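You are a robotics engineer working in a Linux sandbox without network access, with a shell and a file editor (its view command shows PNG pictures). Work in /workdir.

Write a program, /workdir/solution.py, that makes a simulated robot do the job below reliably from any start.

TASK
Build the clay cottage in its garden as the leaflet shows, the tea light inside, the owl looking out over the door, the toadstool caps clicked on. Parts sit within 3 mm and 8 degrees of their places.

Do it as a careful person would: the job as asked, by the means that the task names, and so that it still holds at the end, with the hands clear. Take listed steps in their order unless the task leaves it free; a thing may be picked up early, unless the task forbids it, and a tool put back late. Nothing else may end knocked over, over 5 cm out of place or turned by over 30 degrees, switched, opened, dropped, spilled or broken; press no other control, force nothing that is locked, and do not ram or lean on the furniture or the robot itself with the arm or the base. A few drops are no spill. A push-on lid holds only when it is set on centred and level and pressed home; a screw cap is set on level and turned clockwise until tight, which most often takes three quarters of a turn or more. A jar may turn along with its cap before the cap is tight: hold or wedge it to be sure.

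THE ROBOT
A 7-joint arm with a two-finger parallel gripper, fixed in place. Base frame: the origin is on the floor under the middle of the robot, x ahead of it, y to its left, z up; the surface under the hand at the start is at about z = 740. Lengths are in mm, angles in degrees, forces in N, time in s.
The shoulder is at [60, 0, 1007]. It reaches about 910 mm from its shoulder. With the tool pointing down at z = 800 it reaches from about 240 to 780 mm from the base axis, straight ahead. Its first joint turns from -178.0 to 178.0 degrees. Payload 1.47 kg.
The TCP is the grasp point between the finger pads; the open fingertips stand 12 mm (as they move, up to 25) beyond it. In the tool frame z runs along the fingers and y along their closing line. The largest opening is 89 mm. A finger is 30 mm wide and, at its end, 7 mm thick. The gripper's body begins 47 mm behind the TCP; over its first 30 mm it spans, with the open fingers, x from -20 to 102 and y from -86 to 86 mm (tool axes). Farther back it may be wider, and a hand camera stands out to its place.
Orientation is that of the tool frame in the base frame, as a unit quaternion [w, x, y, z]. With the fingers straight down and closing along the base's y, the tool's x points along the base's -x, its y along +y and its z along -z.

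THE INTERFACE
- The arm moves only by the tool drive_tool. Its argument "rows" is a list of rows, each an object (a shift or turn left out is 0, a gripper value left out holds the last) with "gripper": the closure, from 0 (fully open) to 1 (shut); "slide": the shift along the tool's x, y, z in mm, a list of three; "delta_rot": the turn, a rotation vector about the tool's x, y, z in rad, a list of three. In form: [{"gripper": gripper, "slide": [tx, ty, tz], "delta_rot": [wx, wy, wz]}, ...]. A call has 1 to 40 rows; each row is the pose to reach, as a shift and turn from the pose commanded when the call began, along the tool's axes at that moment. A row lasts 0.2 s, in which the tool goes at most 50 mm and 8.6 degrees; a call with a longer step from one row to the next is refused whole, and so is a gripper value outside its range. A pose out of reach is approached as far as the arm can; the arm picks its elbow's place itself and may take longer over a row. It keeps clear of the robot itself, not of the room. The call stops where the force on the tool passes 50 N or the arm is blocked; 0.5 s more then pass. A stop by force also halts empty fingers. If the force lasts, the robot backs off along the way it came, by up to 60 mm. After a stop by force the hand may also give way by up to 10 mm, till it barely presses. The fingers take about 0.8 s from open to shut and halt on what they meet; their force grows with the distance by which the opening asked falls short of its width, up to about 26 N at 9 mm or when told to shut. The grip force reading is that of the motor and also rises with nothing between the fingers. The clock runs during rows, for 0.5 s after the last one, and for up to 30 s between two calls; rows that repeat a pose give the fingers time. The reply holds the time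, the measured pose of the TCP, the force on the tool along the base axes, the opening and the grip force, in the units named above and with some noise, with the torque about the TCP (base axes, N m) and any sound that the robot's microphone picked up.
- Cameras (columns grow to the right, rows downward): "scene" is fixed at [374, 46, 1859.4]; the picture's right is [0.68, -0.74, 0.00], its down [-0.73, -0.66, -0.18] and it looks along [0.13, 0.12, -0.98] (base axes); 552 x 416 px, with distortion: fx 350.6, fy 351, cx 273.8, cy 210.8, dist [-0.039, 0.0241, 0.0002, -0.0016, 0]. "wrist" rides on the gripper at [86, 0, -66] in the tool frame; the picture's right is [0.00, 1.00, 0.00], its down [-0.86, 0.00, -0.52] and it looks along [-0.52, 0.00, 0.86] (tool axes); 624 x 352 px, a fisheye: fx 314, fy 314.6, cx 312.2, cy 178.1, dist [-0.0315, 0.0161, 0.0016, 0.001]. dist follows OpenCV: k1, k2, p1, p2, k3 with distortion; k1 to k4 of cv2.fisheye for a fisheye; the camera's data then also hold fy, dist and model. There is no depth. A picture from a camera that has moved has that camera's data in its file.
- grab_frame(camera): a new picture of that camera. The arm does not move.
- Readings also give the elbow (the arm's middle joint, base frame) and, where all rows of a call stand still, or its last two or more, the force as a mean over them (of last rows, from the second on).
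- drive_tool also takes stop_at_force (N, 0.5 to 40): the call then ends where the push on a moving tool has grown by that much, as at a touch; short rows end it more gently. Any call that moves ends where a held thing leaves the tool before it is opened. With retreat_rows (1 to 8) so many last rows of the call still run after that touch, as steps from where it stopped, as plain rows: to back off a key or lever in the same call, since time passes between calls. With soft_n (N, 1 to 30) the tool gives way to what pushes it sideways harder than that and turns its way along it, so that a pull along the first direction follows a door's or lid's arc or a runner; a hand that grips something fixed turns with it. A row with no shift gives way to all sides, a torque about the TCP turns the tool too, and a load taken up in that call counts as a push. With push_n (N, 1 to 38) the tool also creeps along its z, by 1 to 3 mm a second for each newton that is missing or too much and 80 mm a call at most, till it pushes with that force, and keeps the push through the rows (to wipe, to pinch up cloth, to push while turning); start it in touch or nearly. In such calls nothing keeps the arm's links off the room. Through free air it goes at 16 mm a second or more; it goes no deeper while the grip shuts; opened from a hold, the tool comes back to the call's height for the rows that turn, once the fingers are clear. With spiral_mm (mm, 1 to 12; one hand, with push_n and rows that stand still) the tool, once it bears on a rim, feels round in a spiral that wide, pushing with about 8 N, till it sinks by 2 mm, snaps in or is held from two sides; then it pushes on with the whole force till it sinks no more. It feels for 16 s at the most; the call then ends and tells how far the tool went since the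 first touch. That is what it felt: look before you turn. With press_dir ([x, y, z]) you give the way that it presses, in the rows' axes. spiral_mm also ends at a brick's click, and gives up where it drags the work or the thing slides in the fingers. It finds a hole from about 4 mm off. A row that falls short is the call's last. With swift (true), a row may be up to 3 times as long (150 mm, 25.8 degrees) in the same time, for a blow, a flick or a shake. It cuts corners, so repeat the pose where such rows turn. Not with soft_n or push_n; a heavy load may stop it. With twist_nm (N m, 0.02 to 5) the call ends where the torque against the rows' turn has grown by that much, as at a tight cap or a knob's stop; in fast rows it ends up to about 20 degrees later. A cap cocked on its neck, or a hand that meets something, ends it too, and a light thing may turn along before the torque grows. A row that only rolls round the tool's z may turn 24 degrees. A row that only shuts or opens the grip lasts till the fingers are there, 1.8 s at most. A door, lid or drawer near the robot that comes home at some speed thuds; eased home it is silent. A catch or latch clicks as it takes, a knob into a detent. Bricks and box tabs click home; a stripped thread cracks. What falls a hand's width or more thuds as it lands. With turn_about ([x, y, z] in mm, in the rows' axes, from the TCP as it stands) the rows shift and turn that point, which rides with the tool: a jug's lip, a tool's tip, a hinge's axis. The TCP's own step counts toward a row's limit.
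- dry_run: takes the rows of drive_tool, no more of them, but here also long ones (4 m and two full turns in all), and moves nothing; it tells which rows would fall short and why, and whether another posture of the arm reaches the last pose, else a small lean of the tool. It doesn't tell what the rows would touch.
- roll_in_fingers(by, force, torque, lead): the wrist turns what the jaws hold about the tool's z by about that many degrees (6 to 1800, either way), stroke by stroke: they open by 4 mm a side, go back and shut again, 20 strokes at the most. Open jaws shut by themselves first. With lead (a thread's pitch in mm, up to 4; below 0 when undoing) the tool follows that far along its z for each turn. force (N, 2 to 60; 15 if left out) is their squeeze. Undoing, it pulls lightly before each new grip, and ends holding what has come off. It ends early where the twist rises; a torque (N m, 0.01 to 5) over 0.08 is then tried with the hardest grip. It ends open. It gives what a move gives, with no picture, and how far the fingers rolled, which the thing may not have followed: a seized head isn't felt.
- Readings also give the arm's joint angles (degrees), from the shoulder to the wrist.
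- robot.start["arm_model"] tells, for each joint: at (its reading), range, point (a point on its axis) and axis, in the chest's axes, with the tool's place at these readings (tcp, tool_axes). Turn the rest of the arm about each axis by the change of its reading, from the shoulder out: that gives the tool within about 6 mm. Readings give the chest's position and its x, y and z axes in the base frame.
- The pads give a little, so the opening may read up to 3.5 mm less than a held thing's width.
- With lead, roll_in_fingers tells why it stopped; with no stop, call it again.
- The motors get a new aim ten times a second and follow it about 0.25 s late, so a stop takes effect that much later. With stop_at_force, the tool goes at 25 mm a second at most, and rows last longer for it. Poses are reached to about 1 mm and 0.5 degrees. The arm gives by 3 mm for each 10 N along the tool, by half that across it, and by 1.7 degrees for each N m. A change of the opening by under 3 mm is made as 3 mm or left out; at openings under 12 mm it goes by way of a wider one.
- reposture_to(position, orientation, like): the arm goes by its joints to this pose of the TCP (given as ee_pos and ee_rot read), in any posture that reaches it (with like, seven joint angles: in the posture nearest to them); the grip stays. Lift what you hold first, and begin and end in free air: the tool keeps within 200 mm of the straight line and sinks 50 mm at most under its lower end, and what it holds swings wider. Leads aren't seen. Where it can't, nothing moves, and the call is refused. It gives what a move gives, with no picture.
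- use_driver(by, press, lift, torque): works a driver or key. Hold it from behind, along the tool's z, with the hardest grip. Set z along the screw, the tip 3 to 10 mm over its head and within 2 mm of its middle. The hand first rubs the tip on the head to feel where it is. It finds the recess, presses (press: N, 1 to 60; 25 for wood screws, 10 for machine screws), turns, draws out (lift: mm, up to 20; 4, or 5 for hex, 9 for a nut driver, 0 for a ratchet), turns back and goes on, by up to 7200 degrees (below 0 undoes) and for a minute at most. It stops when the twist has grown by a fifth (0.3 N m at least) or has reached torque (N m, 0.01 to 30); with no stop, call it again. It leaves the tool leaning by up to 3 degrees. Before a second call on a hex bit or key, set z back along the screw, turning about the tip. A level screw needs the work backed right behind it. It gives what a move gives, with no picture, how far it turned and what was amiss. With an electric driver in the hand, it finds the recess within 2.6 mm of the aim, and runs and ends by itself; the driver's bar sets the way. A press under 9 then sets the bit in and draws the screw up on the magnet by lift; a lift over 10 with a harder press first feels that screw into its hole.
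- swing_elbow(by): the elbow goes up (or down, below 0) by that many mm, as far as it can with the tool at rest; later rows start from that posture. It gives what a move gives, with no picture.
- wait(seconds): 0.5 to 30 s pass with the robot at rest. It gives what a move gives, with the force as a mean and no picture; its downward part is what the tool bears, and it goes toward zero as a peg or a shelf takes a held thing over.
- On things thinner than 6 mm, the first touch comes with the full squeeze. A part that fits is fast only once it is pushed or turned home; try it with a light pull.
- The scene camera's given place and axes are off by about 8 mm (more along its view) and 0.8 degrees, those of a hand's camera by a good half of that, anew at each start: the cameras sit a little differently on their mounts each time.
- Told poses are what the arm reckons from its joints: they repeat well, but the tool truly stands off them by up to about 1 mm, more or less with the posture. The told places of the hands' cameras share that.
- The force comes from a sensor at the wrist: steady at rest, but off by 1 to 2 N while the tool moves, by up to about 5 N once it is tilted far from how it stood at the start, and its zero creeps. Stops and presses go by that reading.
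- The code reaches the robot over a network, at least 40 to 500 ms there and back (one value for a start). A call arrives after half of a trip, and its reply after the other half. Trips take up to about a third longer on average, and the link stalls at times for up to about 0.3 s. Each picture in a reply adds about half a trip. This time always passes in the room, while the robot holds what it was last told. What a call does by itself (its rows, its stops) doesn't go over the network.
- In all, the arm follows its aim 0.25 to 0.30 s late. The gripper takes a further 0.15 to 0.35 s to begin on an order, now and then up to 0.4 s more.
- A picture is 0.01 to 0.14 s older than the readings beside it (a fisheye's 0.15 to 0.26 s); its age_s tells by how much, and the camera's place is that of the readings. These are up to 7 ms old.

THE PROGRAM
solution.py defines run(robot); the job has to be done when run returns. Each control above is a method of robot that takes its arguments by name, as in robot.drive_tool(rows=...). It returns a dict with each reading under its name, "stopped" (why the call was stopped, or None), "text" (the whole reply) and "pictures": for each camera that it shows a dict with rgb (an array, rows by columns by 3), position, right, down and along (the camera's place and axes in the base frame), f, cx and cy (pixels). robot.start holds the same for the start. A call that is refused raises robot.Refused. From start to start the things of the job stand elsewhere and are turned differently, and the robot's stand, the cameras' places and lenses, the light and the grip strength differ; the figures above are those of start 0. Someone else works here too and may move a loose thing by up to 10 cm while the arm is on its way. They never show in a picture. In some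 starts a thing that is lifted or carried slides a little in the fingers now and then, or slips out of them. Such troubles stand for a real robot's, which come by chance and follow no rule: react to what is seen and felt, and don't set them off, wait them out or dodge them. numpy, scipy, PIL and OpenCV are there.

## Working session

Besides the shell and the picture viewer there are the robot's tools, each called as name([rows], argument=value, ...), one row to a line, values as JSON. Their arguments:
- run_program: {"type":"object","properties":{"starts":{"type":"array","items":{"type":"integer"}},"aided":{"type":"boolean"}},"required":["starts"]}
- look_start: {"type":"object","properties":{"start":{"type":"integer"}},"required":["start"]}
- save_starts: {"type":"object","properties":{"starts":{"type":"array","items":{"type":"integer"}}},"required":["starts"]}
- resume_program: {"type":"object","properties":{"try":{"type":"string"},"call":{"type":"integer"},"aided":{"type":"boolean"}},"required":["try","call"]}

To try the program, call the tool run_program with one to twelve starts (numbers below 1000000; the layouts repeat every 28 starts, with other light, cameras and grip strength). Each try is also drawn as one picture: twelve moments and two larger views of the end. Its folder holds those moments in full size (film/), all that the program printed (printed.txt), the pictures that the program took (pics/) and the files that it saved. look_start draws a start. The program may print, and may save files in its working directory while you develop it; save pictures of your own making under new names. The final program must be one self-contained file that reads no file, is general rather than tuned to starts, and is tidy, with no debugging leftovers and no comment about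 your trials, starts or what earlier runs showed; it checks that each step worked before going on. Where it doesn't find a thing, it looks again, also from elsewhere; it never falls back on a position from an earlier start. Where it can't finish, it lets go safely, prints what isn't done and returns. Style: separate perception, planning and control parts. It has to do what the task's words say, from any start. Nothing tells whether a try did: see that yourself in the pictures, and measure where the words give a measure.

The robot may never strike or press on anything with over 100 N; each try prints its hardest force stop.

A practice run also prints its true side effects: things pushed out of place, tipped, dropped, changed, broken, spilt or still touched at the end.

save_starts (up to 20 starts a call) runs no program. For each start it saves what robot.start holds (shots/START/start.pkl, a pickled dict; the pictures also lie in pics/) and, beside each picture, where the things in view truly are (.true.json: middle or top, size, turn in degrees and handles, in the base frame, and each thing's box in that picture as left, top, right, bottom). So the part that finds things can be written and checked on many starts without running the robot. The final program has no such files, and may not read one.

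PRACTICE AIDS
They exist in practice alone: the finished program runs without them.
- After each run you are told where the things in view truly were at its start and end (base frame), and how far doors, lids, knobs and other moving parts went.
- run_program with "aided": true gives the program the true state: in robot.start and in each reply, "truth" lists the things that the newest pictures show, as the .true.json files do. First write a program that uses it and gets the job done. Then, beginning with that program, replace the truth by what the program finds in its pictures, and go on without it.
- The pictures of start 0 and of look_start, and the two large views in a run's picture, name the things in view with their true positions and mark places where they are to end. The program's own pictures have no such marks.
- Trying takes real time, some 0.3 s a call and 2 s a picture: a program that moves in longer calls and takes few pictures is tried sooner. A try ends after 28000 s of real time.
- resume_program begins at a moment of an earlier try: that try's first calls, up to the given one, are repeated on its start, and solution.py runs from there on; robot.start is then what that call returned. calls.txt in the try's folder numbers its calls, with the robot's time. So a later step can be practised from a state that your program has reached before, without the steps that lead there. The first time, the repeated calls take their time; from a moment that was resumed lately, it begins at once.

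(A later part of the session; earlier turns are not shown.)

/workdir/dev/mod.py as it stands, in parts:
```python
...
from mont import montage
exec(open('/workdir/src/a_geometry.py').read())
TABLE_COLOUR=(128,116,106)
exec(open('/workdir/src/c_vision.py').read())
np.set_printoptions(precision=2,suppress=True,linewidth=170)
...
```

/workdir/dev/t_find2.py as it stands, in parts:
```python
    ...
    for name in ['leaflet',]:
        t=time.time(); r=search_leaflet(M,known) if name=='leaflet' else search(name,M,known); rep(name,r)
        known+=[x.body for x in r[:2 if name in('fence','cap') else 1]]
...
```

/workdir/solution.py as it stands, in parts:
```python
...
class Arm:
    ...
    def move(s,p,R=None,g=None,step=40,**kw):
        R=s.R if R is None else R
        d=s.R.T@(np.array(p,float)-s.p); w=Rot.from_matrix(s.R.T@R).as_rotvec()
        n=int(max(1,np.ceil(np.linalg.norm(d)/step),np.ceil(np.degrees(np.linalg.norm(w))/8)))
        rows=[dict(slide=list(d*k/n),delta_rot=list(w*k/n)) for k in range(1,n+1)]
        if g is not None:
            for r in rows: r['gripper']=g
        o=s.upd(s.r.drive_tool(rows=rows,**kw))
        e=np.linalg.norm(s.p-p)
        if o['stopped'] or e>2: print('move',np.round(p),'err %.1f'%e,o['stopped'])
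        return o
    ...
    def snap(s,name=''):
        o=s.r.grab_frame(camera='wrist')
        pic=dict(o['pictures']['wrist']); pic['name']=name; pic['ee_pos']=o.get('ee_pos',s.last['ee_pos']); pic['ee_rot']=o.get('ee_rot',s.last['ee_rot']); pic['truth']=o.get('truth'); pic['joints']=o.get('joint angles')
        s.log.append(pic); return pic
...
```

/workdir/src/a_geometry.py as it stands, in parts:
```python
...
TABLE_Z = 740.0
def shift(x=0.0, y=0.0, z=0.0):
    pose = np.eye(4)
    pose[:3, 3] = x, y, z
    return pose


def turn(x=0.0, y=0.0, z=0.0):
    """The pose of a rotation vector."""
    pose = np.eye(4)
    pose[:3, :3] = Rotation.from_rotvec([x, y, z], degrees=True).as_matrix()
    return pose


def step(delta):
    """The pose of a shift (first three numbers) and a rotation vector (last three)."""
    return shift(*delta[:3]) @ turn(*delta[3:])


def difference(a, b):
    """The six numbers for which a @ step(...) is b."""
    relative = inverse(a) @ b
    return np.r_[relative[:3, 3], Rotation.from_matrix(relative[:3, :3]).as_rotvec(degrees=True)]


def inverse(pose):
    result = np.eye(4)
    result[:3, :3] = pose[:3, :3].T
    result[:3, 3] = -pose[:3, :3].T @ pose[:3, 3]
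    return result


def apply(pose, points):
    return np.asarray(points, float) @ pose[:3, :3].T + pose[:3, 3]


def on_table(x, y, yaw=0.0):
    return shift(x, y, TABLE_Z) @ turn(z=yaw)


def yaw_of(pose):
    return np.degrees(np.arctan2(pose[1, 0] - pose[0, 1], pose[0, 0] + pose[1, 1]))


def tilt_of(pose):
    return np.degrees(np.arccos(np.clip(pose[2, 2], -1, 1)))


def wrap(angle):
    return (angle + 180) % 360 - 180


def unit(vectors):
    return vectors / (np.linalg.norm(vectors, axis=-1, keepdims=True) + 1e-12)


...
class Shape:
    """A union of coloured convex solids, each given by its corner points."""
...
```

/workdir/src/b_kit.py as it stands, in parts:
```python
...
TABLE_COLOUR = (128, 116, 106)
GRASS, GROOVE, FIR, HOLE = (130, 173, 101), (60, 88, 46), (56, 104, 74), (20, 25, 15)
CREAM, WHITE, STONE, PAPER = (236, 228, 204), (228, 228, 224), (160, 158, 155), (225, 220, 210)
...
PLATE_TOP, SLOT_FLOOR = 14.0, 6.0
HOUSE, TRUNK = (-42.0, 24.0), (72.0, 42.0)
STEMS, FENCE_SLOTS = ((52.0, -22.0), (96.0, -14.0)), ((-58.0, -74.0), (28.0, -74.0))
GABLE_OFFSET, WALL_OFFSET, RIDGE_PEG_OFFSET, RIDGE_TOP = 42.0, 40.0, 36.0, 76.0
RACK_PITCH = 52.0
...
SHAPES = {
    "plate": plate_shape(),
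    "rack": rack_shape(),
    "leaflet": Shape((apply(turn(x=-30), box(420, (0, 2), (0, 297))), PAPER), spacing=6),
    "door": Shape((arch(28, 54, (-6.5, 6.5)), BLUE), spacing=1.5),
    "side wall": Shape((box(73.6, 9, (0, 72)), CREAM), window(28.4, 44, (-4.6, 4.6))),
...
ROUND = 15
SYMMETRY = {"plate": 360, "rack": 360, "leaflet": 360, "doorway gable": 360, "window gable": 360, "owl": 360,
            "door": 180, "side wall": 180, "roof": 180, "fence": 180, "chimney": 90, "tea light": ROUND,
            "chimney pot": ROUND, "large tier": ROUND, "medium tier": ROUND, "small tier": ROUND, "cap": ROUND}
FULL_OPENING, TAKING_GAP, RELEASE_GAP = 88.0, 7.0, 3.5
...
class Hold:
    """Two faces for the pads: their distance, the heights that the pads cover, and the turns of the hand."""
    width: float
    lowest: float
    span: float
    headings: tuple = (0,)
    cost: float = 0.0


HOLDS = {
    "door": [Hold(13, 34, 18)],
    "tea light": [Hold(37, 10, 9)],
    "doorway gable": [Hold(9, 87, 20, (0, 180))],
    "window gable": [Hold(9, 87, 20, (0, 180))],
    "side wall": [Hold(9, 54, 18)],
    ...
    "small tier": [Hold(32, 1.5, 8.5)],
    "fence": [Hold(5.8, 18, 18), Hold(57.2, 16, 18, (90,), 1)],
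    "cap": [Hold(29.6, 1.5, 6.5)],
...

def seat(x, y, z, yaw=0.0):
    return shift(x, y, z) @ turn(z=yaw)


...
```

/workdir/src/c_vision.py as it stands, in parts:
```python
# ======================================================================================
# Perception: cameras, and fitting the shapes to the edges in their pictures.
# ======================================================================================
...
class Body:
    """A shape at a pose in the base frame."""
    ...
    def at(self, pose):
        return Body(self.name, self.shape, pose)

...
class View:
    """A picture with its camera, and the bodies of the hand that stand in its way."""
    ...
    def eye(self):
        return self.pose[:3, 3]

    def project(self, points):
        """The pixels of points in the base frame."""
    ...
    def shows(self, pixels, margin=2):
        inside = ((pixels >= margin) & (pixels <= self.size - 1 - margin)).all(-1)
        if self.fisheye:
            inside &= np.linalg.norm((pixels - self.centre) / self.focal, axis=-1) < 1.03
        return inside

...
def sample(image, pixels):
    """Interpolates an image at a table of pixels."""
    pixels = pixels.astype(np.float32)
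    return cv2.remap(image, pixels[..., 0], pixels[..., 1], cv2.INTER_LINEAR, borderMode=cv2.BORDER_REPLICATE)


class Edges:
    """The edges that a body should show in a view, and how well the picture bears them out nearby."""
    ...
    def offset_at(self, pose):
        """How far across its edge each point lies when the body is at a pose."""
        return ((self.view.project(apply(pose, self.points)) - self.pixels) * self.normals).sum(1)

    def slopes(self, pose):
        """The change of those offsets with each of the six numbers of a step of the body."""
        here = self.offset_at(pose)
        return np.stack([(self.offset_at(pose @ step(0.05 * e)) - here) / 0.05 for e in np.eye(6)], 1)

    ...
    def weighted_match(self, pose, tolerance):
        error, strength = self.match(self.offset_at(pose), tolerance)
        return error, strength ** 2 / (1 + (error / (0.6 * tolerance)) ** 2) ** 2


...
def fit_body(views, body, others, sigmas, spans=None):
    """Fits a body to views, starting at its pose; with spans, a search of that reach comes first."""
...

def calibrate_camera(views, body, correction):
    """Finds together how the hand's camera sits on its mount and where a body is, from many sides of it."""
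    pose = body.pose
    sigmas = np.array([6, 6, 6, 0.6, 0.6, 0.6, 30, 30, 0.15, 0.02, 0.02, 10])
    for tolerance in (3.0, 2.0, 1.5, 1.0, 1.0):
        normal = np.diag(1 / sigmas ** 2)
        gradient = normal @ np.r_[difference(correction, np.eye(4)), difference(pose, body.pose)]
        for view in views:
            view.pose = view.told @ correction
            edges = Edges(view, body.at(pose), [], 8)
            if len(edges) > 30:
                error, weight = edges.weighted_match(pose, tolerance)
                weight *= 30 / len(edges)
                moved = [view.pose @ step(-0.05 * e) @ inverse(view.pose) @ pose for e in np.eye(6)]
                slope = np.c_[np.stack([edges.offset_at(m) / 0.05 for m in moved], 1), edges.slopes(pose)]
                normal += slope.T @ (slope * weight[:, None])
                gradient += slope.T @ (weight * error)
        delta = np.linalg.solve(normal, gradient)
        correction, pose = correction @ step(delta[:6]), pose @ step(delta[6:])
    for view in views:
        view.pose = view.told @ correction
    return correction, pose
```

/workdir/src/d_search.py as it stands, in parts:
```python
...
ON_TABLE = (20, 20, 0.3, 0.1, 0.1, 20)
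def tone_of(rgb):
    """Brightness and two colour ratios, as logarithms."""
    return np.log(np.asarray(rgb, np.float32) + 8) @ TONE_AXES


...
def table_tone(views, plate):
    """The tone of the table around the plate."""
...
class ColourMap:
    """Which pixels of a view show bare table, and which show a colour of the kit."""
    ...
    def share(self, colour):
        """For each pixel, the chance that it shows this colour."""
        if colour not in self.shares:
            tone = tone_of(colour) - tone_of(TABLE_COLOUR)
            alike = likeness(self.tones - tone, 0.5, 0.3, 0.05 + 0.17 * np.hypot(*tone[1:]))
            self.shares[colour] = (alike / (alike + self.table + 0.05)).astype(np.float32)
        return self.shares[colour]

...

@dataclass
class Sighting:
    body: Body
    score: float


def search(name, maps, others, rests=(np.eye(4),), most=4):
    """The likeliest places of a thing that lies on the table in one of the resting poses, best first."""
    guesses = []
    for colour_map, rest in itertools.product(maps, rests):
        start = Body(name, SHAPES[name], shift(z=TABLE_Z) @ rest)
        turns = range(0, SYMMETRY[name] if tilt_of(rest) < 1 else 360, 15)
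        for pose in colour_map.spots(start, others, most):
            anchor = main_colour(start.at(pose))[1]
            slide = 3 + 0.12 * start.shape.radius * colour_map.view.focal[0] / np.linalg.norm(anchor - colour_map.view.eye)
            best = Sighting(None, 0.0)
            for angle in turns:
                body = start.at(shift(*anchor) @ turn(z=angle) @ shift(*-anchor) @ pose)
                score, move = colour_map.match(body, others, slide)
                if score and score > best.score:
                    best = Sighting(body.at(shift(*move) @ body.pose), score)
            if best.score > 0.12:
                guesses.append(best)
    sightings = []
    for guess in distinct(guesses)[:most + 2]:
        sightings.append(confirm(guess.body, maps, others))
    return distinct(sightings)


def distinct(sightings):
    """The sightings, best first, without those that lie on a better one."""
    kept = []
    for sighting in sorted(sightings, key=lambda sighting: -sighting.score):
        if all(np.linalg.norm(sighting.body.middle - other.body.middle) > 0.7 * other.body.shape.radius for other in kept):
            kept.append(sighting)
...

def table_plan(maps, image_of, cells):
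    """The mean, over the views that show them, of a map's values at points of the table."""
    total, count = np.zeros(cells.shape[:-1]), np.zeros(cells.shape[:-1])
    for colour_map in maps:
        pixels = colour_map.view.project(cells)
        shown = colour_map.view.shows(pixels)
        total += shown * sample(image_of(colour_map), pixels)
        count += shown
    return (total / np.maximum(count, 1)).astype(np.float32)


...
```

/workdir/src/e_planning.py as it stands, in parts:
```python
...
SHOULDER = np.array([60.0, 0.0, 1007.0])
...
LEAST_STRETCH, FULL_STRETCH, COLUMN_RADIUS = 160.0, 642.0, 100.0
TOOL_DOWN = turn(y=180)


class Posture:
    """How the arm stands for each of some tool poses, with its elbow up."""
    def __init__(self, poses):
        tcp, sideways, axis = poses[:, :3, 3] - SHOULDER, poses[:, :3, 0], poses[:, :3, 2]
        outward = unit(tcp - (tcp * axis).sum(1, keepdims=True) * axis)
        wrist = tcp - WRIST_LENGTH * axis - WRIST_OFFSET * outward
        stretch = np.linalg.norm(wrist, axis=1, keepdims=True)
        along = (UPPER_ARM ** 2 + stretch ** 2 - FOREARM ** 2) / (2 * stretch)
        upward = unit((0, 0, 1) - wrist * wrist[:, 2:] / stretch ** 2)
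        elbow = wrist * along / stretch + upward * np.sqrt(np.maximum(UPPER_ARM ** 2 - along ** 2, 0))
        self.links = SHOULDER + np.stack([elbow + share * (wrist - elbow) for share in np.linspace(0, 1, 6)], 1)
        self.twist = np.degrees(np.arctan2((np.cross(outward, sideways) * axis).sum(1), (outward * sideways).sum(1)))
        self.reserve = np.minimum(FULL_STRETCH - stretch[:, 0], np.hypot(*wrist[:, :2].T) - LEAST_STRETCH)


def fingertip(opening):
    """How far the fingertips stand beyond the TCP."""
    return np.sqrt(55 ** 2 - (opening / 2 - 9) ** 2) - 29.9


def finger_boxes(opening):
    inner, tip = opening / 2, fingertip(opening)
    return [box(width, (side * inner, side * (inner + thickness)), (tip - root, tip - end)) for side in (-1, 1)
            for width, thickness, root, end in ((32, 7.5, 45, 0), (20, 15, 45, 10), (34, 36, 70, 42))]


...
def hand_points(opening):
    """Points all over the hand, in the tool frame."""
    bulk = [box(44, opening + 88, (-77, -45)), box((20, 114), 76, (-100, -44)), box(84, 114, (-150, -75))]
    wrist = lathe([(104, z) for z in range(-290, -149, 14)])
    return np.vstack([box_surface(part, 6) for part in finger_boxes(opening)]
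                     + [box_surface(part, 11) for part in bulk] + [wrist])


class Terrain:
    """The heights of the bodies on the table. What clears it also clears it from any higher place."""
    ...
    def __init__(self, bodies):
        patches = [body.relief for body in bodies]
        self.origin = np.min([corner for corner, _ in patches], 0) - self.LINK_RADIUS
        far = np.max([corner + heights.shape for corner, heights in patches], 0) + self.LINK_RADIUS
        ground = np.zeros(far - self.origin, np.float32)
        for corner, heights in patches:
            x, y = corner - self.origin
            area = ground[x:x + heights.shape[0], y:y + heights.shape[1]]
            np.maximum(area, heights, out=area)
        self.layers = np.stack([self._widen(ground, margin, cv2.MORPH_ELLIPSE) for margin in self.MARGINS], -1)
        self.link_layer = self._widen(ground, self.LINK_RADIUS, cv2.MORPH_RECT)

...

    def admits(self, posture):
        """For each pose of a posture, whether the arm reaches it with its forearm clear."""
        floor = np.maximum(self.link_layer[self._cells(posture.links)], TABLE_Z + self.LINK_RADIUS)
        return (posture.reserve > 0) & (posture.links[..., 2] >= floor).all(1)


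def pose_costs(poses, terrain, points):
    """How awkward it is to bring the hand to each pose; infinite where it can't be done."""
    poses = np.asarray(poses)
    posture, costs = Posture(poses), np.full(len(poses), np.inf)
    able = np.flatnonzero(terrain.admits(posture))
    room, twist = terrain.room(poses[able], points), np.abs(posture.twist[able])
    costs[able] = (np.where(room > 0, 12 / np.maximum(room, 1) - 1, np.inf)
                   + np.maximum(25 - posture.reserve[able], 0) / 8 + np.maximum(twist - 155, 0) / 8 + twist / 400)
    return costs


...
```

View /workdir/v/m.png

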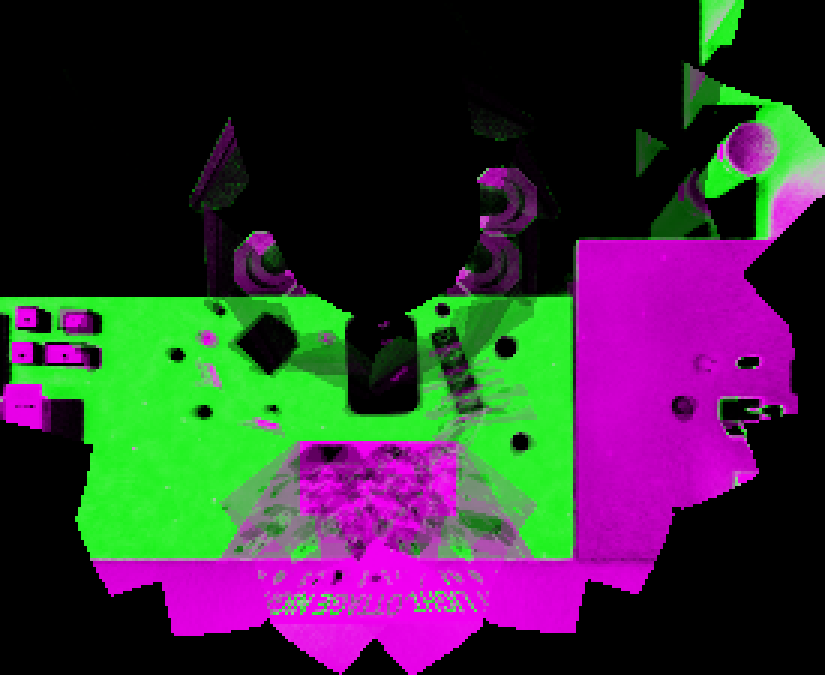

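```bash
cd /workdir && python3 - <<'E'
p='/workdir/src/d_search.py'; s=open(p).read()
a=s.index("def table_plan("); 
s=s[:a]+'''def bare_table(maps, points):
    """For a table of points on the table top: how surely some view shows it bare there."""
    result = np.zeros(points.shape[:-1], np.float32)
    for colour_map in maps:
        pixels = colour_map.view.project(points)
        result = np.maximum(result, colour_map.view.shows(pixels) * sample(colour_map.bare, pixels))
    return result


def search_leaflet(maps):
    """The leaflet hides an oblong of its own length from all views, with bare table before and beside it."""
    pitch, half = 6, SHAPES["leaflet"].high[0]
    cells = np.mgrid[-500:1300:pitch, -1000:1200:pitch, TABLE_Z:TABLE_Z + 1].transpose(1, 2, 3, 0)[:, :, 0]
    window = np.mgrid[-44:45, -44:45, 0:1].transpose(1, 2, 3, 0)[:, :, 0] * pitch
    bare = bare_table(maps, cells)
    strips = [(1 - bare, -half, half, 0, 60), (1 - bare, -half, 30 - half, 0, 40), (1 - bare, half - 30, half, 0, 40),
              (bare, -half, half, -24, 0), (bare, -half - 30, -half, 0, 40), (bare, half, half + 30, 0, 40)]
    best = Sighting(None, 0.0)
    for yaw in range(0, 360, 3):
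        x, y, _ = apply(turn(z=-yaw), window).transpose(2, 0, 1)
        score = 1.0
        for image, left, right, front, back in strips:
            kernel = ((x > left) & (x < right) & (y > front) & (y < back)).astype(np.float32)
            score = score * cv2.filter2D(image, -1, kernel / kernel.sum(), borderType=cv2.BORDER_CONSTANT)
        if score.max() > best.score:
            x, y, _ = cells.reshape(-1, 3)[score.argmax()]
            best = Sighting(Body("leaflet", SHAPES["leaflet"], on_table(x, y, yaw)), float(score.max()))
    return best
'''
open(p,'w').write(s)
p='/workdir/dev/t_find2.py'; s=open(p).read()
s=s.replace("search_leaflet(M,known)","[search_leaflet(M)]")
s=s[:s.index("    cells =")]
open(p,'w').write(s)
E
python3 dev/t_find2.py "[5,7,12,20]"
```

```text
5 plate 2.1s 0.43[7 0]
[ 2.65  0.8  -0.88 -0.25  0.44 -0.26]
5 leaflet 2.6s 0.36@754,452,-42
[-1.03 -6.28  4.52  0.67 -0.08 -2.96] 0.9722222222222222
7 plate 2.6s 0.69[4 0]
[ 2.74  1.08 -3.68 -0.24 -0.33 -0.27]
7 leaflet 2.6s 0.36@598,458,-51
[-0.62  1.4   3.22 -0.06  0.    0.42] 0.9970674486803519
12 plate 1.8s 0.85[3 0]
[ 1.19 -0.35  0.29 -0.06  0.04 -0.12]
12 leaflet 2.6s 0.39@508,644,-45
[ 2.47 -5.    5.36  0.61 -0.02 -0.07] 0.9690522243713733
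20 plate 1.8s 0.53[12 1]
[-1.94 -4.59  5.65  0.48 -0.    0.19]
20 leaflet 2.6s 0.25@436,-100,105
[ 0.41 -2.82  1.34 -0.58 -0.18  0.1 ] 0.056962025316455694
```

View /workdir/v/f20.png

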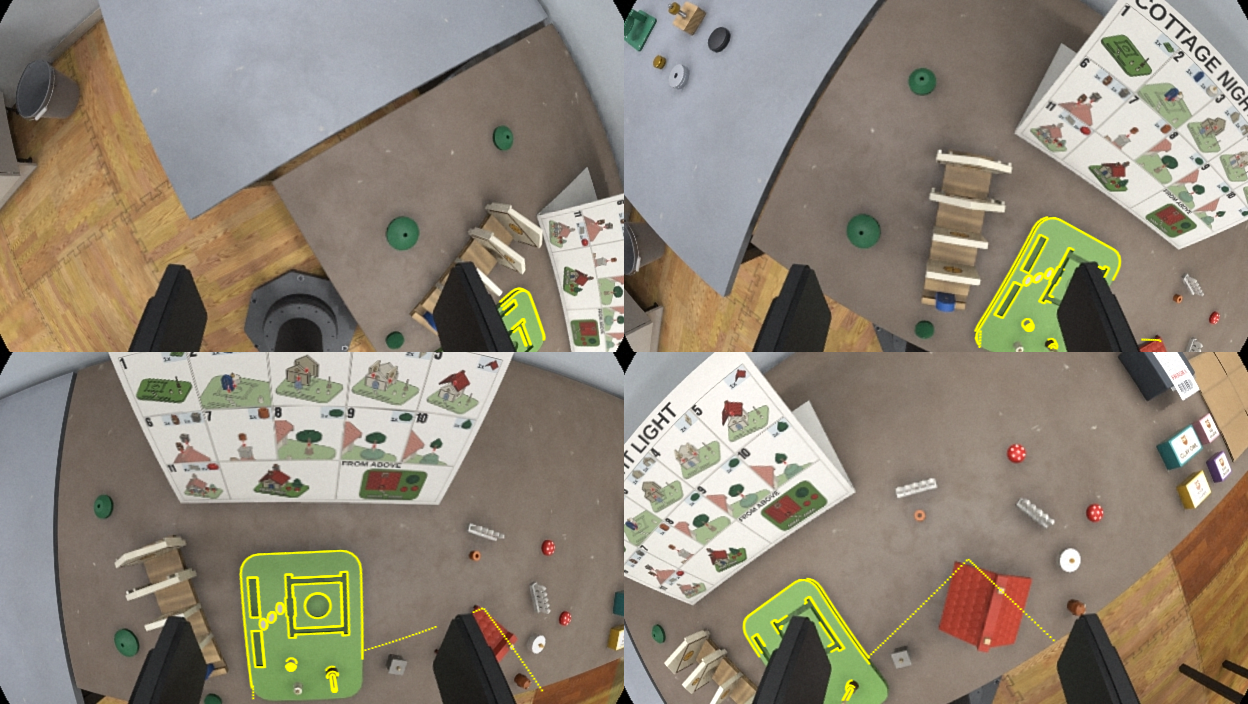

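```bash
cd /workdir && python3 - <<'E'
p='/workdir/src/d_search.py'; s=open(p).read()
a=s.index("def bare_table("); 
s=s[:a]+'''def table_plan(maps, image_of, points):
    """The mean, over the views that show them, of the maps' values at a table of points."""
    total, count = np.zeros(points.shape[:-1], np.float32), np.zeros(points.shape[:-1], np.float32)
    for colour_map in maps:
        pixels = colour_map.view.project(points)
        shown = colour_map.view.shows(pixels)
        total += shown * sample(image_of(colour_map), pixels)
        count += shown
    return total / np.maximum(count, 1)


def search_leaflet(maps, others):
    """The leaflet's foot is a straight border of its own length between paper and bare table."""
    pitch, half = 8, SHAPES["leaflet"].high[0]
    cells = np.mgrid[-500:1300:pitch, -1000:1200:pitch, TABLE_Z:TABLE_Z + 1].transpose(1, 2, 3, 0)[:, :, 0]
    window = np.mgrid[-32:33, -32:33, 0:1].transpose(1, 2, 3, 0)[:, :, 0] * pitch
    paper, bare = table_plan(maps, lambda m: m.share(PAPER), cells), table_plan(maps, lambda m: m.bare, cells)
    strips = [(paper, -half, half, 0, 80), (1 - bare, -half, 40 - half, 0, 40), (1 - bare, half - 40, half, 0, 40),
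              (bare, -half, half, -24, 0), (bare, -half - 40, -half, 0, 24), (bare, half, half + 40, 0, 24)]
    guesses = []
    for yaw in range(0, 360, 4):
        x, y, _ = apply(turn(z=-yaw), window).transpose(2, 0, 1)
        score = 1.0
        for image, left, right, front, back in strips:
            kernel = ((x > left) & (x < right) & (y > front) & (y < back)).astype(np.float32)
            score = score * cv2.filter2D(image, -1, kernel / kernel.sum(), borderType=cv2.BORDER_CONSTANT)
        x, y, _ = cells.reshape(-1, 3)[score.argmax()]
        guesses.append(Sighting(Body("leaflet", SHAPES["leaflet"], on_table(x, y, yaw)), score.max()))
    fits = [fit_body([m.view for m in maps], guess.body, others, ON_TABLE, (24, 10, 0, 0, 0, 4))
            for guess in distinct(guesses)[:3]]
    print([round(float(g.score),2) for g in distinct(guesses)[:3]])
    return distinct([Sighting(Body("leaflet", SHAPES["leaflet"], fit.pose), fit.score) for fit in fits])
'''
open(p,'w').write(s)
p='/workdir/src/b_kit.py'; s=open(p).read()
s=s.replace("apply(turn(x=-30), box(420, (0, 2), (0, 297)))","apply(shift(z=3) @ turn(x=-30), box(420, (0, 2), (0, 297)))")
open(p,'w').write(s)
p='/workdir/dev/t_find2.py'; s=open(p).read()
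s=s.replace("[search_leaflet(M)]","search_leaflet(M,known)")
open(p,'w').write(s)
E
python3 dev/t_find2.py "[5,7,12,20]"; sed -i '/print(\[round(float(g.score)/d' src/d_search.py
```

```text
5 plate 2.1s 0.43[7 0]
[ 2.65  0.8  -0.88 -0.25  0.44 -0.26]
[0.35, 0.09, 0.06]
5 leaflet 1.5s 0.91@750,448,-45 0.37@101,782,44 0.13@549,668,-156
[-0.72 -0.92  1.43  0.61 -0.05 -0.01] 0.9722222222222222
7 plate 2.4s 0.69[4 0]
[ 2.74  1.08 -3.68 -0.24 -0.33 -0.27]
[0.24, 0.1, 0.08]
7 leaflet 1.5s 1.00@599,459,-51 0.07@542,720,16 0.05@81,672,40
[-0.   -0.08  0.18 -0.06  0.    0.  ] 0.998533724340176
12 plate 1.8s 0.85[3 0]
[ 1.19 -0.35  0.29 -0.06  0.04 -0.12]
[0.2, 0.13, 0.1]
12 leaflet 1.5s 0.83@507,640,-45 0.68@-192,777,45 0.24@412,861,-71
[ 0.53 -1.21  2.21  0.52 -0.01 -0.  ] 0.9671179883945842
20 plate 1.8s 0.53[12 1]
[-1.94 -4.59  5.65  0.48 -0.    0.19]
[0.21, 0.14, 0.11]
20 leaflet 1.5s 0.74@672,6,-91 0.17@795,250,-125 0.16@909,-213,-4
[-0.12 -0.3   1.83  0.31  0.07 -0.04] 0.8693181818181818
```

```bash
cd /workdir && python3 - <<'E'
p='/workdir/src/d_search.py'; s=open(p).read()
a=s.index("    fits = [fit_body([m.view for m in maps], guess.body")
s=s[:a]+'''    sightings = []
    for guess in distinct(guesses)[:3]:
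        fit = fit_body([m.view for m in maps], guess.body, others, ON_TABLE, (24, 10, 0, 0, 0, 4))
        sightings.append(Sighting(guess.body.at(fit.pose), fit.score * min(1.0, 5 * guess.score)))
    return distinct(sightings)
'''
s=s.replace("turns = range(0, SYMMETRY[name] if tilt_of(rest) < 1 else 360, 15)","turns = range(0, SYMMETRY[name] if tilt_of(rest) < 1 else 360, 15 if start.shape.radius > 30 else 30)")
open(p,'w').write(s)

p='/workdir/src/b_kit.py'; s=open(p).read()
a=s.index("def seat(")
s=s[:a]+'''@dataclass
class Seat:
    """A part's place in the frame of what it sits on, and how far above it the part first meets its guides."""
    name: str
    host: str
    pose: np.ndarray
    depth: float


def seats(name, host, depth, *places):
    return [Seat(name, host, shift(x, y, z) @ turn(z=yaw), depth) for x, y, z, yaw in places]


# In the leaflet's order; the seats within a step are filled in any order.
STEPS = [
    seats("tea light", "plate", 8, (*HOUSE, SLOT_FLOOR, 0)),
    seats("door", "plate", 8, (HOUSE[0], HOUSE[1] - GABLE_OFFSET, SLOT_FLOOR, 0)),
    seats("doorway gable", "plate", 54, (HOUSE[0], HOUSE[1] - GABLE_OFFSET, SLOT_FLOOR, 0)),
    seats("window gable", "plate", 8, (HOUSE[0], HOUSE[1] + GABLE_OFFSET, SLOT_FLOOR, 180)),
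    seats("side wall", "plate", 84, *[(HOUSE[0] + side * WALL_OFFSET, HOUSE[1], SLOT_FLOOR, 90) for side in (-1, 1)]),
    seats("roof", "plate", 10, (*HOUSE, 60.4, 0)),
    seats("owl", "roof", 9.5, (0, -RIDGE_PEG_OFFSET, RIDGE_TOP, 0)),
    seats("chimney", "roof", 9.5, (0, RIDGE_PEG_OFFSET, RIDGE_TOP, 0)),
    seats("chimney pot", "chimney", 9.5, (0, 0, 29.6, 0)),
    seats("large tier", "plate", 50, (*TRUNK, 30, 0)),
    seats("medium tier", "plate", 30, (*TRUNK, 50, 0)),
    seats("small tier", "plate", 10, (*TRUNK, 70, 0)),
    seats("fence", "plate", 8, *[(*slot, SLOT_FLOOR, 0) for slot in FENCE_SLOTS]),
    seats("cap", "plate", 7, *[(*stem, 32, 0) for stem in STEMS]),
]
RACKED = [("door", 0), ("side wall", 1), ("side wall", 2), ("doorway gable", 3), ("window gable", 4)]
LOOSE = ["roof", "large tier", "medium tier", "small tier", "tea light", "fence", "fence", "cap", "cap", "owl",
         "chimney pot", "chimney"]
'''
s=s.replace('"fence": [Hold(5.8, 18, 18), Hold(57.2, 16, 18, (90,), 1)]','"fence": [Hold(5.8, 18, 18), Hold(57.2, 16, 18, (90,), 1, (0, -9, 9))]')
s=s.replace('''    cost: float = 0.0

''','''    cost: float = 0.0
    offsets: tuple = (0,)

''',1)
open(p,'w').write(s)

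p='/workdir/src/a_geometry.py'; s=open(p).read()
s=s.replace('''def yaw_of(pose):''','''def raised(pose, height):
    return shift(z=height) @ pose


def yaw_of(pose):''')
open(p,'w').write(s)

p='/workdir/src/e_planning.py'; s=open(p).read()
a=s.index("def pose_costs(")
s=s[:a]+'''def pose_costs(poses, lift, terrain, points):
    """How awkward it is to bring the hand straight down by lift to each pose; infinite where it can't be done."""
    poses = np.asarray(poses)
    below, above = Posture(poses), Posture(raised(poses, lift))
    able = np.flatnonzero(terrain.admits(below) & (above.reserve > 0))
    room, twist = terrain.room(poses[able], points), np.abs(below.twist[able])
    costs = np.full(len(poses), np.inf)
    costs[able] = (np.where(room > 0, 12 / np.maximum(room, 1) - 1, np.inf)
                   + np.maximum(20 - above.reserve[able], 0) / 8 + np.maximum(twist - 155, 0) / 8 + twist / 400)
    return costs


@dataclass
class Grip:
    """A way to hold a part: the tool's pose in the part's frame, the width there, and what speaks against it."""
    tool: np.ndarray
    width: float
    depth: float
    cost: float

    def opening(self, gap):
        return min(self.width + 2 * gap, FULL_OPENING)


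@functools.lru_cache
def grips_of(name):
    """The fingers come from above, or lean about their closing line with a corner of the pad leading."""
    grips, shape = [], SHAPES[name]
    for hold in HOLDS[name]:
        for heading, offset, lean in itertools.product(hold.headings, hold.offsets, LEANS):
            sine, cosine = abs(np.sin(np.radians(lean))), np.cos(np.radians(lean))
            from_side = min(16, hold.span / 4 / max(sine, 1e-6))
            from_tip = (hold.span / 2 - from_side * sine) / cosine
            tool = (turn(z=heading) @ shift(z=hold.lowest + hold.span / 2) @ turn(y=lean) @ TOOL_DOWN
                    @ shift(x=np.sign(lean) * (16 - from_side) + offset, z=from_tip - fingertip(hold.width)))
            if (not offset or abs(lean) < 10) and shape.distance(apply(tool, hand_points(hold.width + 4))).min() > 0:
                cost = hold.cost + abs(lean) / 8 + abs(offset) / 8
                grips.append(Grip(tool, hold.width, shape.high[2] - hold.lowest, cost))
    return sorted(grips, key=lambda grip: grip.cost)


@dataclass
class Transfer:
    """A grip, with the poses of the part where it is taken and where it is set down."""
    grip: Grip
    source: np.ndarray
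    target: np.ndarray
    cost: float


def alike(name, pose):
    """All the poses in which a part looks as it does in this one."""
    return [pose @ turn(z=angle) for angle in range(0, 360, SYMMETRY[name])]


def plan_transfer(part, targets, depth, terrain):
    """The least awkward way to bring a part down by depth into one of the target poses, or None."""
    sources = alike(part.name, part.pose)
    targets = [pose for target in targets for pose in alike(part.name, target)]
    best = None
    for grip in grips_of(part.name):
        if best and grip.cost >= best.cost:
            break
        taking = pose_costs([pose @ grip.tool for pose in sources], grip.depth, terrain,
                            hand_points(grip.opening(TAKING_GAP)))
        if np.isfinite(taking.min()):
            setting = pose_costs([pose @ grip.tool for pose in targets], depth + HOVER, terrain,
                                 hand_points(grip.opening(RELEASE_GAP)))
            cost = grip.cost + taking.min() + setting.min()
            if cost < (best.cost if best else np.inf):
                best = Transfer(grip, sources[taking.argmin()], targets[setting.argmin()], cost)
    return best


def azimuth_of(point):
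    return np.degrees(np.arctan2(*(point - SHOULDER)[1::-1]))


def from_polar(azimuth, radius, z, lean_x, lean_y, twist):
    """A tool pose from its place about the shoulder, its lean there, and its twist."""
    return (shift(*SHOULDER[:2]) @ turn(z=azimuth) @ shift(radius, 0, z) @ turn(lean_x, lean_y) @ turn(x=180)
            @ turn(z=twist))


def to_polar(pose, wrist_angle):
    """The numbers for from_polar; the twist is counted on the same side of the wrist's stop as wrist_angle."""
    azimuth = azimuth_of(pose[:3, 3])
    local = turn(z=-azimuth) @ shift(*-SHOULDER[:2]) @ pose
    lean = unit(np.cross((0, 0, -1), local[:3, 2])) * (180 - tilt_of(local))
    twist = yaw_of(turn(x=180) @ turn(*-lean) @ local)
    return np.array([azimuth, local[0, 3], local[2, 3], *lean[:2], wrist_angle + wrap(twist - wrist_angle)])


def within_reach(pose):
    """The pose, drawn in towards the shoulder if the arm is too short for it."""
    inward = unit((SHOULDER - pose[:3, 3]) * (1, 1, 0))
    for _ in range(6):
        pose = shift(*inward * max(Posture(pose[None]).stretch[0] - FULL_STRETCH, 0)) @ pose
    return pose


def rise(pose, top):
    """The way straight up from a pose, as far as the arm's length allows."""
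    heights = np.linspace(0, top - pose[2, 3], int((top - pose[2, 3]) / 15) + 2)[1:]
    return [pose] + [within_reach(raised(pose, height)) for height in heights]


def plan_route(start, wrist_angle, goal, terrain, points):
    """Three legs, up, round the shoulder and down, on which points that ride with the tool stay clear; or None."""
    hanging = max(pose[2, 3] - apply(pose, points)[:, 2].min() for pose in (start, goal))
    distance = np.linalg.norm(goal[:2, 3] - start[:2, 3])
    lowest = max(start[2, 3], goal[2, 3], TABLE_Z + hanging + min(distance, CRUISING_HEIGHT))
    for extra, detour in itertools.product((0, 25, 60, 110, 170, 250), (0, 100, 200)):
        up, down = rise(start, lowest + extra), rise(goal, lowest + extra)[::-1]
        first, last = to_polar(up[-1], wrist_angle), to_polar(down[0], Posture(goal[None]).twist[0])
        shares = np.linspace(0, 1, int(max(np.abs(last - first) * (1, 0.1, 0.1, 0.5, 0.5, 0.25)) + detour / 5) + 2)
        across = np.array([within_reach(from_polar(*first + share * (last - first) - (0, bulge, 0, 0, 0, 0)))
                           for share, bulge in zip(shares, detour * np.sin(np.pi * shares))])
        if terrain.admits(Posture(across), slack=1).all() and terrain.room(across, points).min() >= 12:
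            return [up, list(across), down]
    return None


def plan_look(point, distance, like, mount, terrain, points):
    """A tool pose from which the camera sees a point, near to a distance and to the orientation of like; or None."""
    azimuth, options = azimuth_of(point), []
    for yaw, lean, farther, aside in itertools.product(range(-180, 180, 30), (0, 12, 24, 36, -15), (0, 30, 70, 130),
                                                       (4, 14, -4)):
        pose = turn(z=azimuth) @ turn(y=-lean) @ turn(z=yaw - azimuth) @ like
        pose[:3, 3] += point - apply(pose @ mount @ turn(x=aside), (0, 0, distance + farther))
        if (pose @ mount)[2, 2] < -0.45:
            options.append((abs(yaw) / 15 + abs(lean) / 6 + farther / 30 + abs(aside - 4) / 12, pose))
    poses = np.array([pose for _, pose in sorted(options, key=lambda option: option[0])])
    posture = Posture(poses)
    for pose in poses[terrain.admits(posture) & (np.abs(posture.twist) < 177)]:
        if terrain.room([pose], points)[0] >= 6:
            return pose
    return None


def timed(path, speed):
    """One pose for each row along a path, with a gentle start and end; speed is in mm a row."""
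    steps = [difference(a, b) for a, b in zip(path, path[1:])]
    rows = [max(np.linalg.norm(s[:3]) / speed, np.linalg.norm(s[3:]) / TURN_PER_ROW, 1e-6) for s in steps]
    marks, ramp = np.r_[0, np.cumsum(rows)], 3
    count = int(np.ceil(marks[-1])) + min(ramp, int(3 * marks[-1]))
    pace = np.minimum(np.minimum(np.arange(1, count + 1), np.arange(count, 0, -1)), ramp)
    places = np.interp(np.cumsum(pace) / pace.sum() * marks[-1], marks, np.arange(len(path)))
    indices = np.minimum(places.astype(int), len(steps) - 1)
    return [path[k] @ step(steps[k] * (place - k)) for k, place in zip(indices, places)]
'''
s=s.replace('''        self.reserve = np.minimum(FULL_STRETCH - stretch[:, 0], np.hypot(*wrist[:, :2].T) - LEAST_STRETCH)
''','''        self.stretch = stretch[:, 0]
        self.reserve = np.minimum(FULL_STRETCH - self.stretch, np.hypot(*wrist[:, :2].T) - LEAST_STRETCH)
''')
s=s.replace("def admits(self, posture):","def admits(self, posture, slack=0):").replace("return (posture.reserve > 0) &","return (posture.reserve > -slack) &")
s=s.replace('''TOOL_DOWN = turn(y=180)
''','''TOOL_DOWN = turn(y=180)
LEANS = (0, 3, -3, 8, -8, 16, -16, 24, -24, 32, -32, 40, -40, 48, -48)
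HOVER, CRUISING_HEIGHT, TURN_PER_ROW = 8.0, 130.0, 7.5
''')
s=s.replace('''        patches = [body.relief for body in bodies]
''','''        patches = [body.relief for body in bodies] or [(np.zeros(2, int), np.zeros((1, 1), np.float32))]
''')
open(p,'w').write(s)
E
cat > src/f_control.py <<'E'

# ======================================================================================
# Control: the arm, the camera, and the work itself.
# ======================================================================================


class Trouble(Exception):
    """Something did not go as planned."""


class Arm:
    """Moves the tool to poses in the base frame and keeps the latest readings."""

    def __init__(self, robot):
        self.robot = robot
        self._note(robot.start)

    def _note(self, reply):
        self.pose = shift(*reply["ee_pos"])
        self.pose[:3, :3] = Rotation.from_quat(np.roll(reply["ee_rot"], -1)).as_matrix()
        self.opening, self.force = reply["opening"], np.array(reply["force"], float)
        self.wrist_angle, self.stopped, self.text = reply["joint angles"][6], reply["stopped"], reply["text"]

    def drive(self, poses, opening=None, **options):
        """Runs one row for each pose; tells whether nothing stopped them."""
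        for first in range(0, len(poses), 40):
            rows = []
            for pose in poses[first:first + 40]:
                delta = difference(self.pose, pose)
                rows.append({"slide": delta[:3].tolist(), "delta_rot": np.radians(delta[3:]).tolist()})
                if opening is not None:
                    rows[-1]["gripper"] = float(np.clip(1 - opening / 89, 0, 1))
            self._note(self.robot.drive_tool(rows=rows, **options))
            if self.stopped:
                return False
        return True

    def follow(self, path, speed=40.0, opening=None, **options):
        poses = timed([self.pose] + list(path), speed)
        return self.drive(poses + poses[-1:] * 2, opening, **options)

    def settle(self, pose, tolerance=0.25):
        """Creeps up on a nearby pose until the readings agree with it."""
        for _ in range(4):
            error = difference(self.pose, pose)
            if np.linalg.norm(error[:3]) < tolerance and np.linalg.norm(error[3:]) < tolerance:
                break
            self.follow([pose], 10.0)

    def set_opening(self, opening):
        self.drive([self.pose] * 2, opening)


class Camera:
    """The camera on the hand, with what has been learnt about its mount and its colours."""

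    def __init__(self, robot, arm):
        self.robot, self.arm = robot, arm
        self.mount = inverse(arm.pose) @ View(robot.start["pictures"]["wrist"]).told
        self.correction, self.table = np.eye(4), tone_of(TABLE_COLOUR)

    def view(self):
        view = View(self.robot.grab_frame(camera="wrist")["pictures"]["wrist"], self.correction)
        self.arm.pose = view.told @ inverse(self.mount)
        fingers = Shape(*[(part, HOLE) for part in finger_boxes(self.arm.opening)], spacing=50)
        view.hand = [Body("fingers", fingers, self.arm.pose)]
        return view

    def maps(self, views):
        return [ColourMap(view, self.table) for view in views]


SURE = 0.5


class Builder:
    """Finds the kit and puts it together."""

    def __init__(self, robot):
        self.arm = Arm(robot)
        self.camera = Camera(robot, self.arm)
        self.fixed = {}
        self.loose, self.placed = [], []
        self.held = None

    @property
    def bodies(self):
        return list(self.fixed.values()) + self.loose + self.placed

    def others(self, *apart):
        return [body for body in self.bodies if body not in apart]

    def host(self, seat):
        return next(body for body in self.bodies if body.name == seat.host and body not in self.loose)

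    # ---- moving about

    def travel(self, goal, opening=None):
        points = hand_points(round(max(self.arm.opening, opening or 0)))
        if self.held:
            points = np.vstack([points, apply(self.held.pose, self.held.shape.points)])
        legs = plan_route(self.arm.pose, self.arm.wrist_angle, goal, Terrain(self.bodies), points)
        if legs is None:
            raise Trouble("there is no clear way")
        for leg, new_opening in zip(legs, (None, opening, opening)):
            if np.abs(difference(leg[0], leg[-1])).max() > 0.5 or len(leg) > 2:
                if not self.arm.follow(leg[1:], opening=new_opening):
                    raise Trouble(f"the arm was stopped: {self.arm.stopped}")

    def look_at(self, point, distance, like=None, opening=None):
        like = self.arm.pose if like is None else like
        points = hand_points(round(max(self.arm.opening, opening or 0)))
        pose = plan_look(point, distance, like, self.camera.mount, Terrain(self.bodies), points)
        if pose is None:
            raise Trouble("there is no place to look from")
        self.travel(pose, opening)
        return self.camera.view()

    # ---- finding things

    def survey(self):
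        views = []
        for azimuth in (90, 60, 30, 0, -30, -60):
            self.travel(from_polar(azimuth, 520, 1130, 0, 31, 0), FULL_OPENING)
            views.append(self.camera.view())
        plate = search("plate", self.camera.maps(views), [], most=2)[0].body
        self.camera.table = table_tone(views, plate)
        self.fixed["plate"] = plate
        self.fixed["leaflet"] = search_leaflet(self.camera.maps(views), [plate])[0].body
        self.calibrate(views)
        maps = self.camera.maps(views)
        self.fixed["leaflet"] = search_leaflet(maps, [plate])[0].body
        rack = self.fixed["rack"] = search("rack", maps, self.bodies)[0].body
        for name, slot in RACKED:
            self.loose.append(Body(name, SHAPES[name], rack.pose @ shift(0, slot * RACK_PITCH, SLOT_FLOOR)))
        for name in dict.fromkeys(LOOSE):
            found = search(name, maps, self.bodies)
            note(name, [round(s.score, 2) for s in found])
            self.loose += [sighting.body for sighting in found[:LOOSE.count(name)]]

    def calibrate(self, survey):
        plate, views = self.fixed["plate"], []
        for twist, lean in ((-130, 0), (-65, -25), (0, 0), (65, -25), (130, 0)):
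            like = from_polar(azimuth_of(plate.middle), 0, 0, 0, 0, twist) @ turn(y=-lean)
            views.append(self.look_at(plate.pose[:3, 3], 270, like))
        self.camera.correction, pose = calibrate_camera(views + survey, plate)
        self.fixed["plate"] = plate.at(pose)
        note("calibration", difference(np.eye(4), self.camera.correction), pose[:3, 3], yaw_of(pose))

    def refit(self, body, view, sigmas, spans=None):
        fit = fit_body([view], body, self.others(body), sigmas, spans)
        note("refit", body.name, difference(body.pose, fit.pose), round(fit.score, 2), fit.count)
        return fit

    def update(self, body, pose):
        moved = body.at(pose)
        for group in (self.loose, self.placed):
            group[:] = [moved if other is body else other for other in group]
        if self.fixed.get(body.name) is body:
            self.fixed[body.name] = moved
        return moved

    # ---- handling parts

    def take(self, part, transfer):
        grip = transfer.grip
        part = self.update(part, transfer.source)
        opening = grip.opening(TAKING_GAP)
        view = self.look_at(part.middle, 130 + part.shape.radius, part.pose @ grip.tool, max(opening, 50))
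        turning = 0 if SYMMETRY[part.name] == ROUND else 8
        fit = self.refit(part, view, (20, 20, 0.05, 0.02, 0.02, 10 if turning else 0), (6, 6, 0, 0, 0, turning))
        if fit.score < 0.4:
            raise Trouble(f"the {part.name} is not where it was")
        part = self.update(part, fit.pose)
        tool = part.pose @ grip.tool
        self.loose.remove(part)
        self.travel(raised(tool, grip.depth + 5), opening)
        self.arm.settle(raised(tool, grip.depth + 5), 0.7)
        if not self.arm.follow([tool], 5.0, stop_at_force=5):
            raise Trouble(f"the fingers met something at the {part.name}")
        self.arm.settle(tool)
        self.arm.set_opening(0)
        note("gripped", self.arm.opening, grip.width, self.arm.force)
        view = self.camera.view()
        fit = self.refit(part, view, (2, 2, 0.05, 0.02, 0.02, 3 if turning else 0))
        self.held = part.at(inverse(self.arm.pose) @ fit.pose)
        note("held", difference(grip.tool, inverse(self.held.pose)))
        self.arm.follow([raised(self.arm.pose, 12)], 4.0)

    def put(self, seat, transfer):
        host = self.host(seat)
        relative = inverse(host.pose) @ transfer.target
        self.travel(raised(transfer.target, seat.depth + HOVER) @ inverse(self.held.pose))
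        view = self.camera.view()
        part = self.held.at(self.arm.pose @ self.held.pose)
        turning = SYMMETRY[part.name] != ROUND
        self.refit(part, view, (2, 2, 2, 2, 2, 2 * turning))
        view.hand.append(part)
        host = self.update(host, self.refit(host, view, (2, 2, 0.05, 0.02, 0.02, 1), (2, 2, 0, 0, 0, 0)).pose)
        tool = host.pose @ relative @ inverse(self.held.pose)
        height = self.lower(tool, seat.depth)
        part = self.held.at(self.arm.pose @ self.held.pose)
        if seat.name == "cap":
            self.arm.drive([self.arm.pose] * 8, push_n=25)
            note("pressed", self.arm.text, (self.arm.pose - tool)[:3, 3])
        self.arm.set_opening(transfer.grip.opening(RELEASE_GAP))
        self.held = None
        self.arm.follow([raised(self.arm.pose, transfer.grip.depth + 5)], 8.0)
        part = part.at(host.pose @ relative)
        self.placed.append(part)
        view = self.look_at(part.middle, 130 + part.shape.radius, opening=max(self.arm.opening, 50))
        self.update(part, self.refit(part, view, (2, 2, 0.05, 0.02, 0.02, 3 * turning), (2, 2, 0, 0, 0, 0)).pose)

    def lower(self, tool, depth):
        offsets = [(0, 0)] + [(r * np.cos(a), r * np.sin(a)) for r, n in ((0.8, 6), (1.6, 10))
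                              for a in np.arange(n) * 2 * np.pi / n]
        start = depth + 2.5
        for offset in offsets:
            goal = shift(*offset) @ tool
            self.arm.settle(raised(goal, start), 0.2)
            heights = [start - 1.0]
            while heights[-1] > -2:
                heights.append(heights[-1] - (1.0 if min(start - 3 - heights[-1], heights[-1]) < 3 else 2.0))
            self.arm.drive([raised(goal, h) for h in heights], stop_at_force=3)
            height = self.arm.pose[2, 3] - tool[2, 3]
            note("lower", np.array(offset), (self.arm.pose - goal)[:3, 3], self.arm.force, self.arm.stopped)
            if height < 2.0:
                return height
            start = height + 2.0
        raise Trouble("the part does not go in")

    def build(self):
        self.survey()
        for seats_left in map(list, STEPS):
            while seats_left:
                part = next(body for body in self.loose if body.name == seats_left[0].name)
                targets = [self.host(seat).pose @ seat.pose for seat in seats_left]
                transfer = plan_transfer(part, targets, seats_left[0].depth, Terrain(self.others(part)))
                seat = seats_left.pop(np.argmin([np.linalg.norm((t - transfer.target)[:3, 3]) for t in targets]))
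                note("==", part.name, round(transfer.cost, 1), transfer.grip.width, round(180 - tilt_of(transfer.grip.tool)))
                self.take(part, transfer)
                self.put(seat, transfer)


def run(robot):
    Builder(robot).build()
E
python3 - <<'E'
p='/workdir/src/c_vision.py'; s=open(p).read()
a=s.index("def calibrate_camera(")
s=s[:a]+'''def calibrate_camera(views, body):
    """Finds together how the hand's camera sits on its mount and where a body is, from many sides of it."""
    fits = [(view, fit_body([view], body, [], (20, 20, 10, 1, 1, 5), (18, 18, 9, 0, 0, 0))) for view in views]
    fits = [(view, fit) for view, fit in fits if fit.score > 0.5 and fit.count > 150]
    matrix = np.vstack([np.c_[view.told[:3, :3], -np.eye(3)[:, :2]] for view, _ in fits] + [0.02 * np.eye(5)])
    wanted = np.concatenate([(body.pose - fit.pose)[:3, 3] for _, fit in fits] + [np.zeros(5)])
    first = np.linalg.lstsq(matrix, wanted, rcond=None)[0]
    correction, pose = shift(*first[:3]), shift(*first[3:]) @ body.pose
    sigmas = np.array([8, 8, 8, 0.8, 0.8, 0.8, 30, 30, 0.1, 0.02, 0.02, 10])
    for tolerance in (4.0, 3.0, 2.0, 1.5, 1.0, 1.0):
        normal = np.diag(1 / sigmas ** 2)
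        gradient = normal @ np.r_[difference(correction, np.eye(4)), difference(pose, on_table(*pose[:2, 3], yaw_of(pose)))]
        for view, _ in fits:
            view.pose = view.told @ correction
            edges = Edges(view, body.at(pose), [], 8)
            error, weight = edges.weighted_match(pose, tolerance)
            weight *= 30 / len(edges)
            moved = [view.pose @ step(-0.05 * e) @ inverse(view.pose) @ pose for e in np.eye(6)]
            slope = np.c_[np.stack([edges.offset_at(m) / 0.05 for m in moved], 1), edges.slopes(pose)]
            normal += slope.T @ (slope * weight[:, None])
            gradient += slope.T @ (weight * error)
        delta = np.linalg.solve(normal, gradient)
        correction, pose = correction @ step(delta[:6]), pose @ step(delta[6:])
    for view in views:
        view.pose = view.told @ correction
    return correction, pose
'''
open(p,'w').write(s)
E
cat > dev/hook.py <<'E'


# ---- development hooks (not part of the final program)
import pickle as _pickle, time as _time, traceback as _tb
np.set_printoptions(precision=2, suppress=True, linewidth=200)
_LOG = {"views": [], "fits": [], "moves": []}
_OUT = open("notes.txt", "w")
_STATE = {"calls": 0, "t": 0}
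def note(*a):
    print("[%d]" % _STATE["calls"], *a, file=_OUT, flush=True)
class _Spy:
    def __init__(self, robot):
        self._r = robot; self.start = robot.start; self.Refused = robot.Refused
    def __getattr__(self, name):
        f = getattr(self._r, name)
        def call(**k):
            o = f(**k); _STATE["calls"] += 1
            if name == "grab_frame":
                _LOG["views"].append(dict(o["pictures"]["wrist"], truth=o.get("truth"), call=_STATE["calls"]))
            else:
                _LOG["moves"].append((_STATE["calls"], name, k, {x: y for x, y in o.items() if x not in ("pictures", "truth")}))
            return o
        return call
_fit_body = fit_body
_view = Camera.view
def _v(self):
    v = _view(self); v.index = len(_LOG["views"]) - 1
    _LOG["views"][-1].update(opening=self.arm.opening, tool=self.arm.pose.copy(), correction=self.correction.copy()); return v
Camera.view = _v
def fit_body(views, body, others, sigmas, spans=None):
    f = _fit_body(views, body, others, sigmas, spans)
    if len(views) == 1:
        _LOG["fits"].append(dict(view=views[0].index, name=body.name, pose=body.pose, others=[(o.name, o.pose) for o in others],
                                 hand=[(o.name, o.pose) for o in views[0].hand[1:]], sigmas=sigmas, spans=spans, fit=f.pose, score=f.score, count=f.count))
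    return f
_run = run
def run(robot):
    t = _time.process_time()
    try:
        _run(_Spy(robot))
    except Exception:
        note(_tb.format_exc()); print(_tb.format_exc()[-600:])
    finally:
        note("cpu %.0f s" % (_time.process_time() - t))
        _pickle.dump(_LOG, open("log.pkl", "wb"))
E
cat > dev/mk.sh <<'E'
#!/bin/bash
cd /workdir && cat src/*.py dev/hook.py > solution.py && python3 -c "import ast;ast.parse(open('solution.py').read())"
E
chmod +x dev/mk.sh; dev/mk.sh
python3 - <<'E'
exec(open('/workdir/dev/lib.py').read())
P=from_polar(30,520,1130,0,31,0); print(P); print(to_polar(P,0), Posture(P[None]).twist, Posture(P[None]).reserve)
L=pickle.load(open('/workdir/runs/006_start5/log.pkl','rb')); print(L[3]['ee_pos'],Rotation.from_quat(np.roll(L[3]['ee_rot'],-1)).as_matrix())
P=from_polar(30,520,1130,10,-31,170); print(to_polar(P,160),Posture(P[None]).twist)
M=inverse(shift(*L[3]['ee_pos'])@turn(*Rotation.from_quat(np.roll(L[3]['ee_rot'],-1)).as_rotvec(degrees=True)))@View(L[3]).told
print((from_polar(0,0,0,0,0,0)@turn(y=25)@M)[:3,2], apply(turn(x=4),(0,0,100)))
E
```

```text
[[   0.74    0.5    -0.45  510.33]
 [   0.43   -0.87   -0.26  260.  ]
 [  -0.52    0.     -0.86 1130.  ]
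 [   0.      0.      0.      1.  ]]
[  30.  520. 1130.   -0.   31.    0.] [-0.] [-49.61]
[510.7, 259.6, 1129.1] [[ 0.74  0.5   0.45]
 [ 0.43 -0.87  0.26]
 [ 0.52  0.   -0.86]]
[  30.  520. 1130.   10.  -31.  170.] [169.6]
[-0.11 -0.   -0.99] [ 0.   -6.98 99.76]
```

```bash
cd /workdir && sed -i 's/from_polar(azimuth, 520, 1130, 0, 31, 0)/from_polar(azimuth, 520, 1130, 0, -31, 0)/' src/f_control.py && dev/mk.sh
```

```text
(no output)
```

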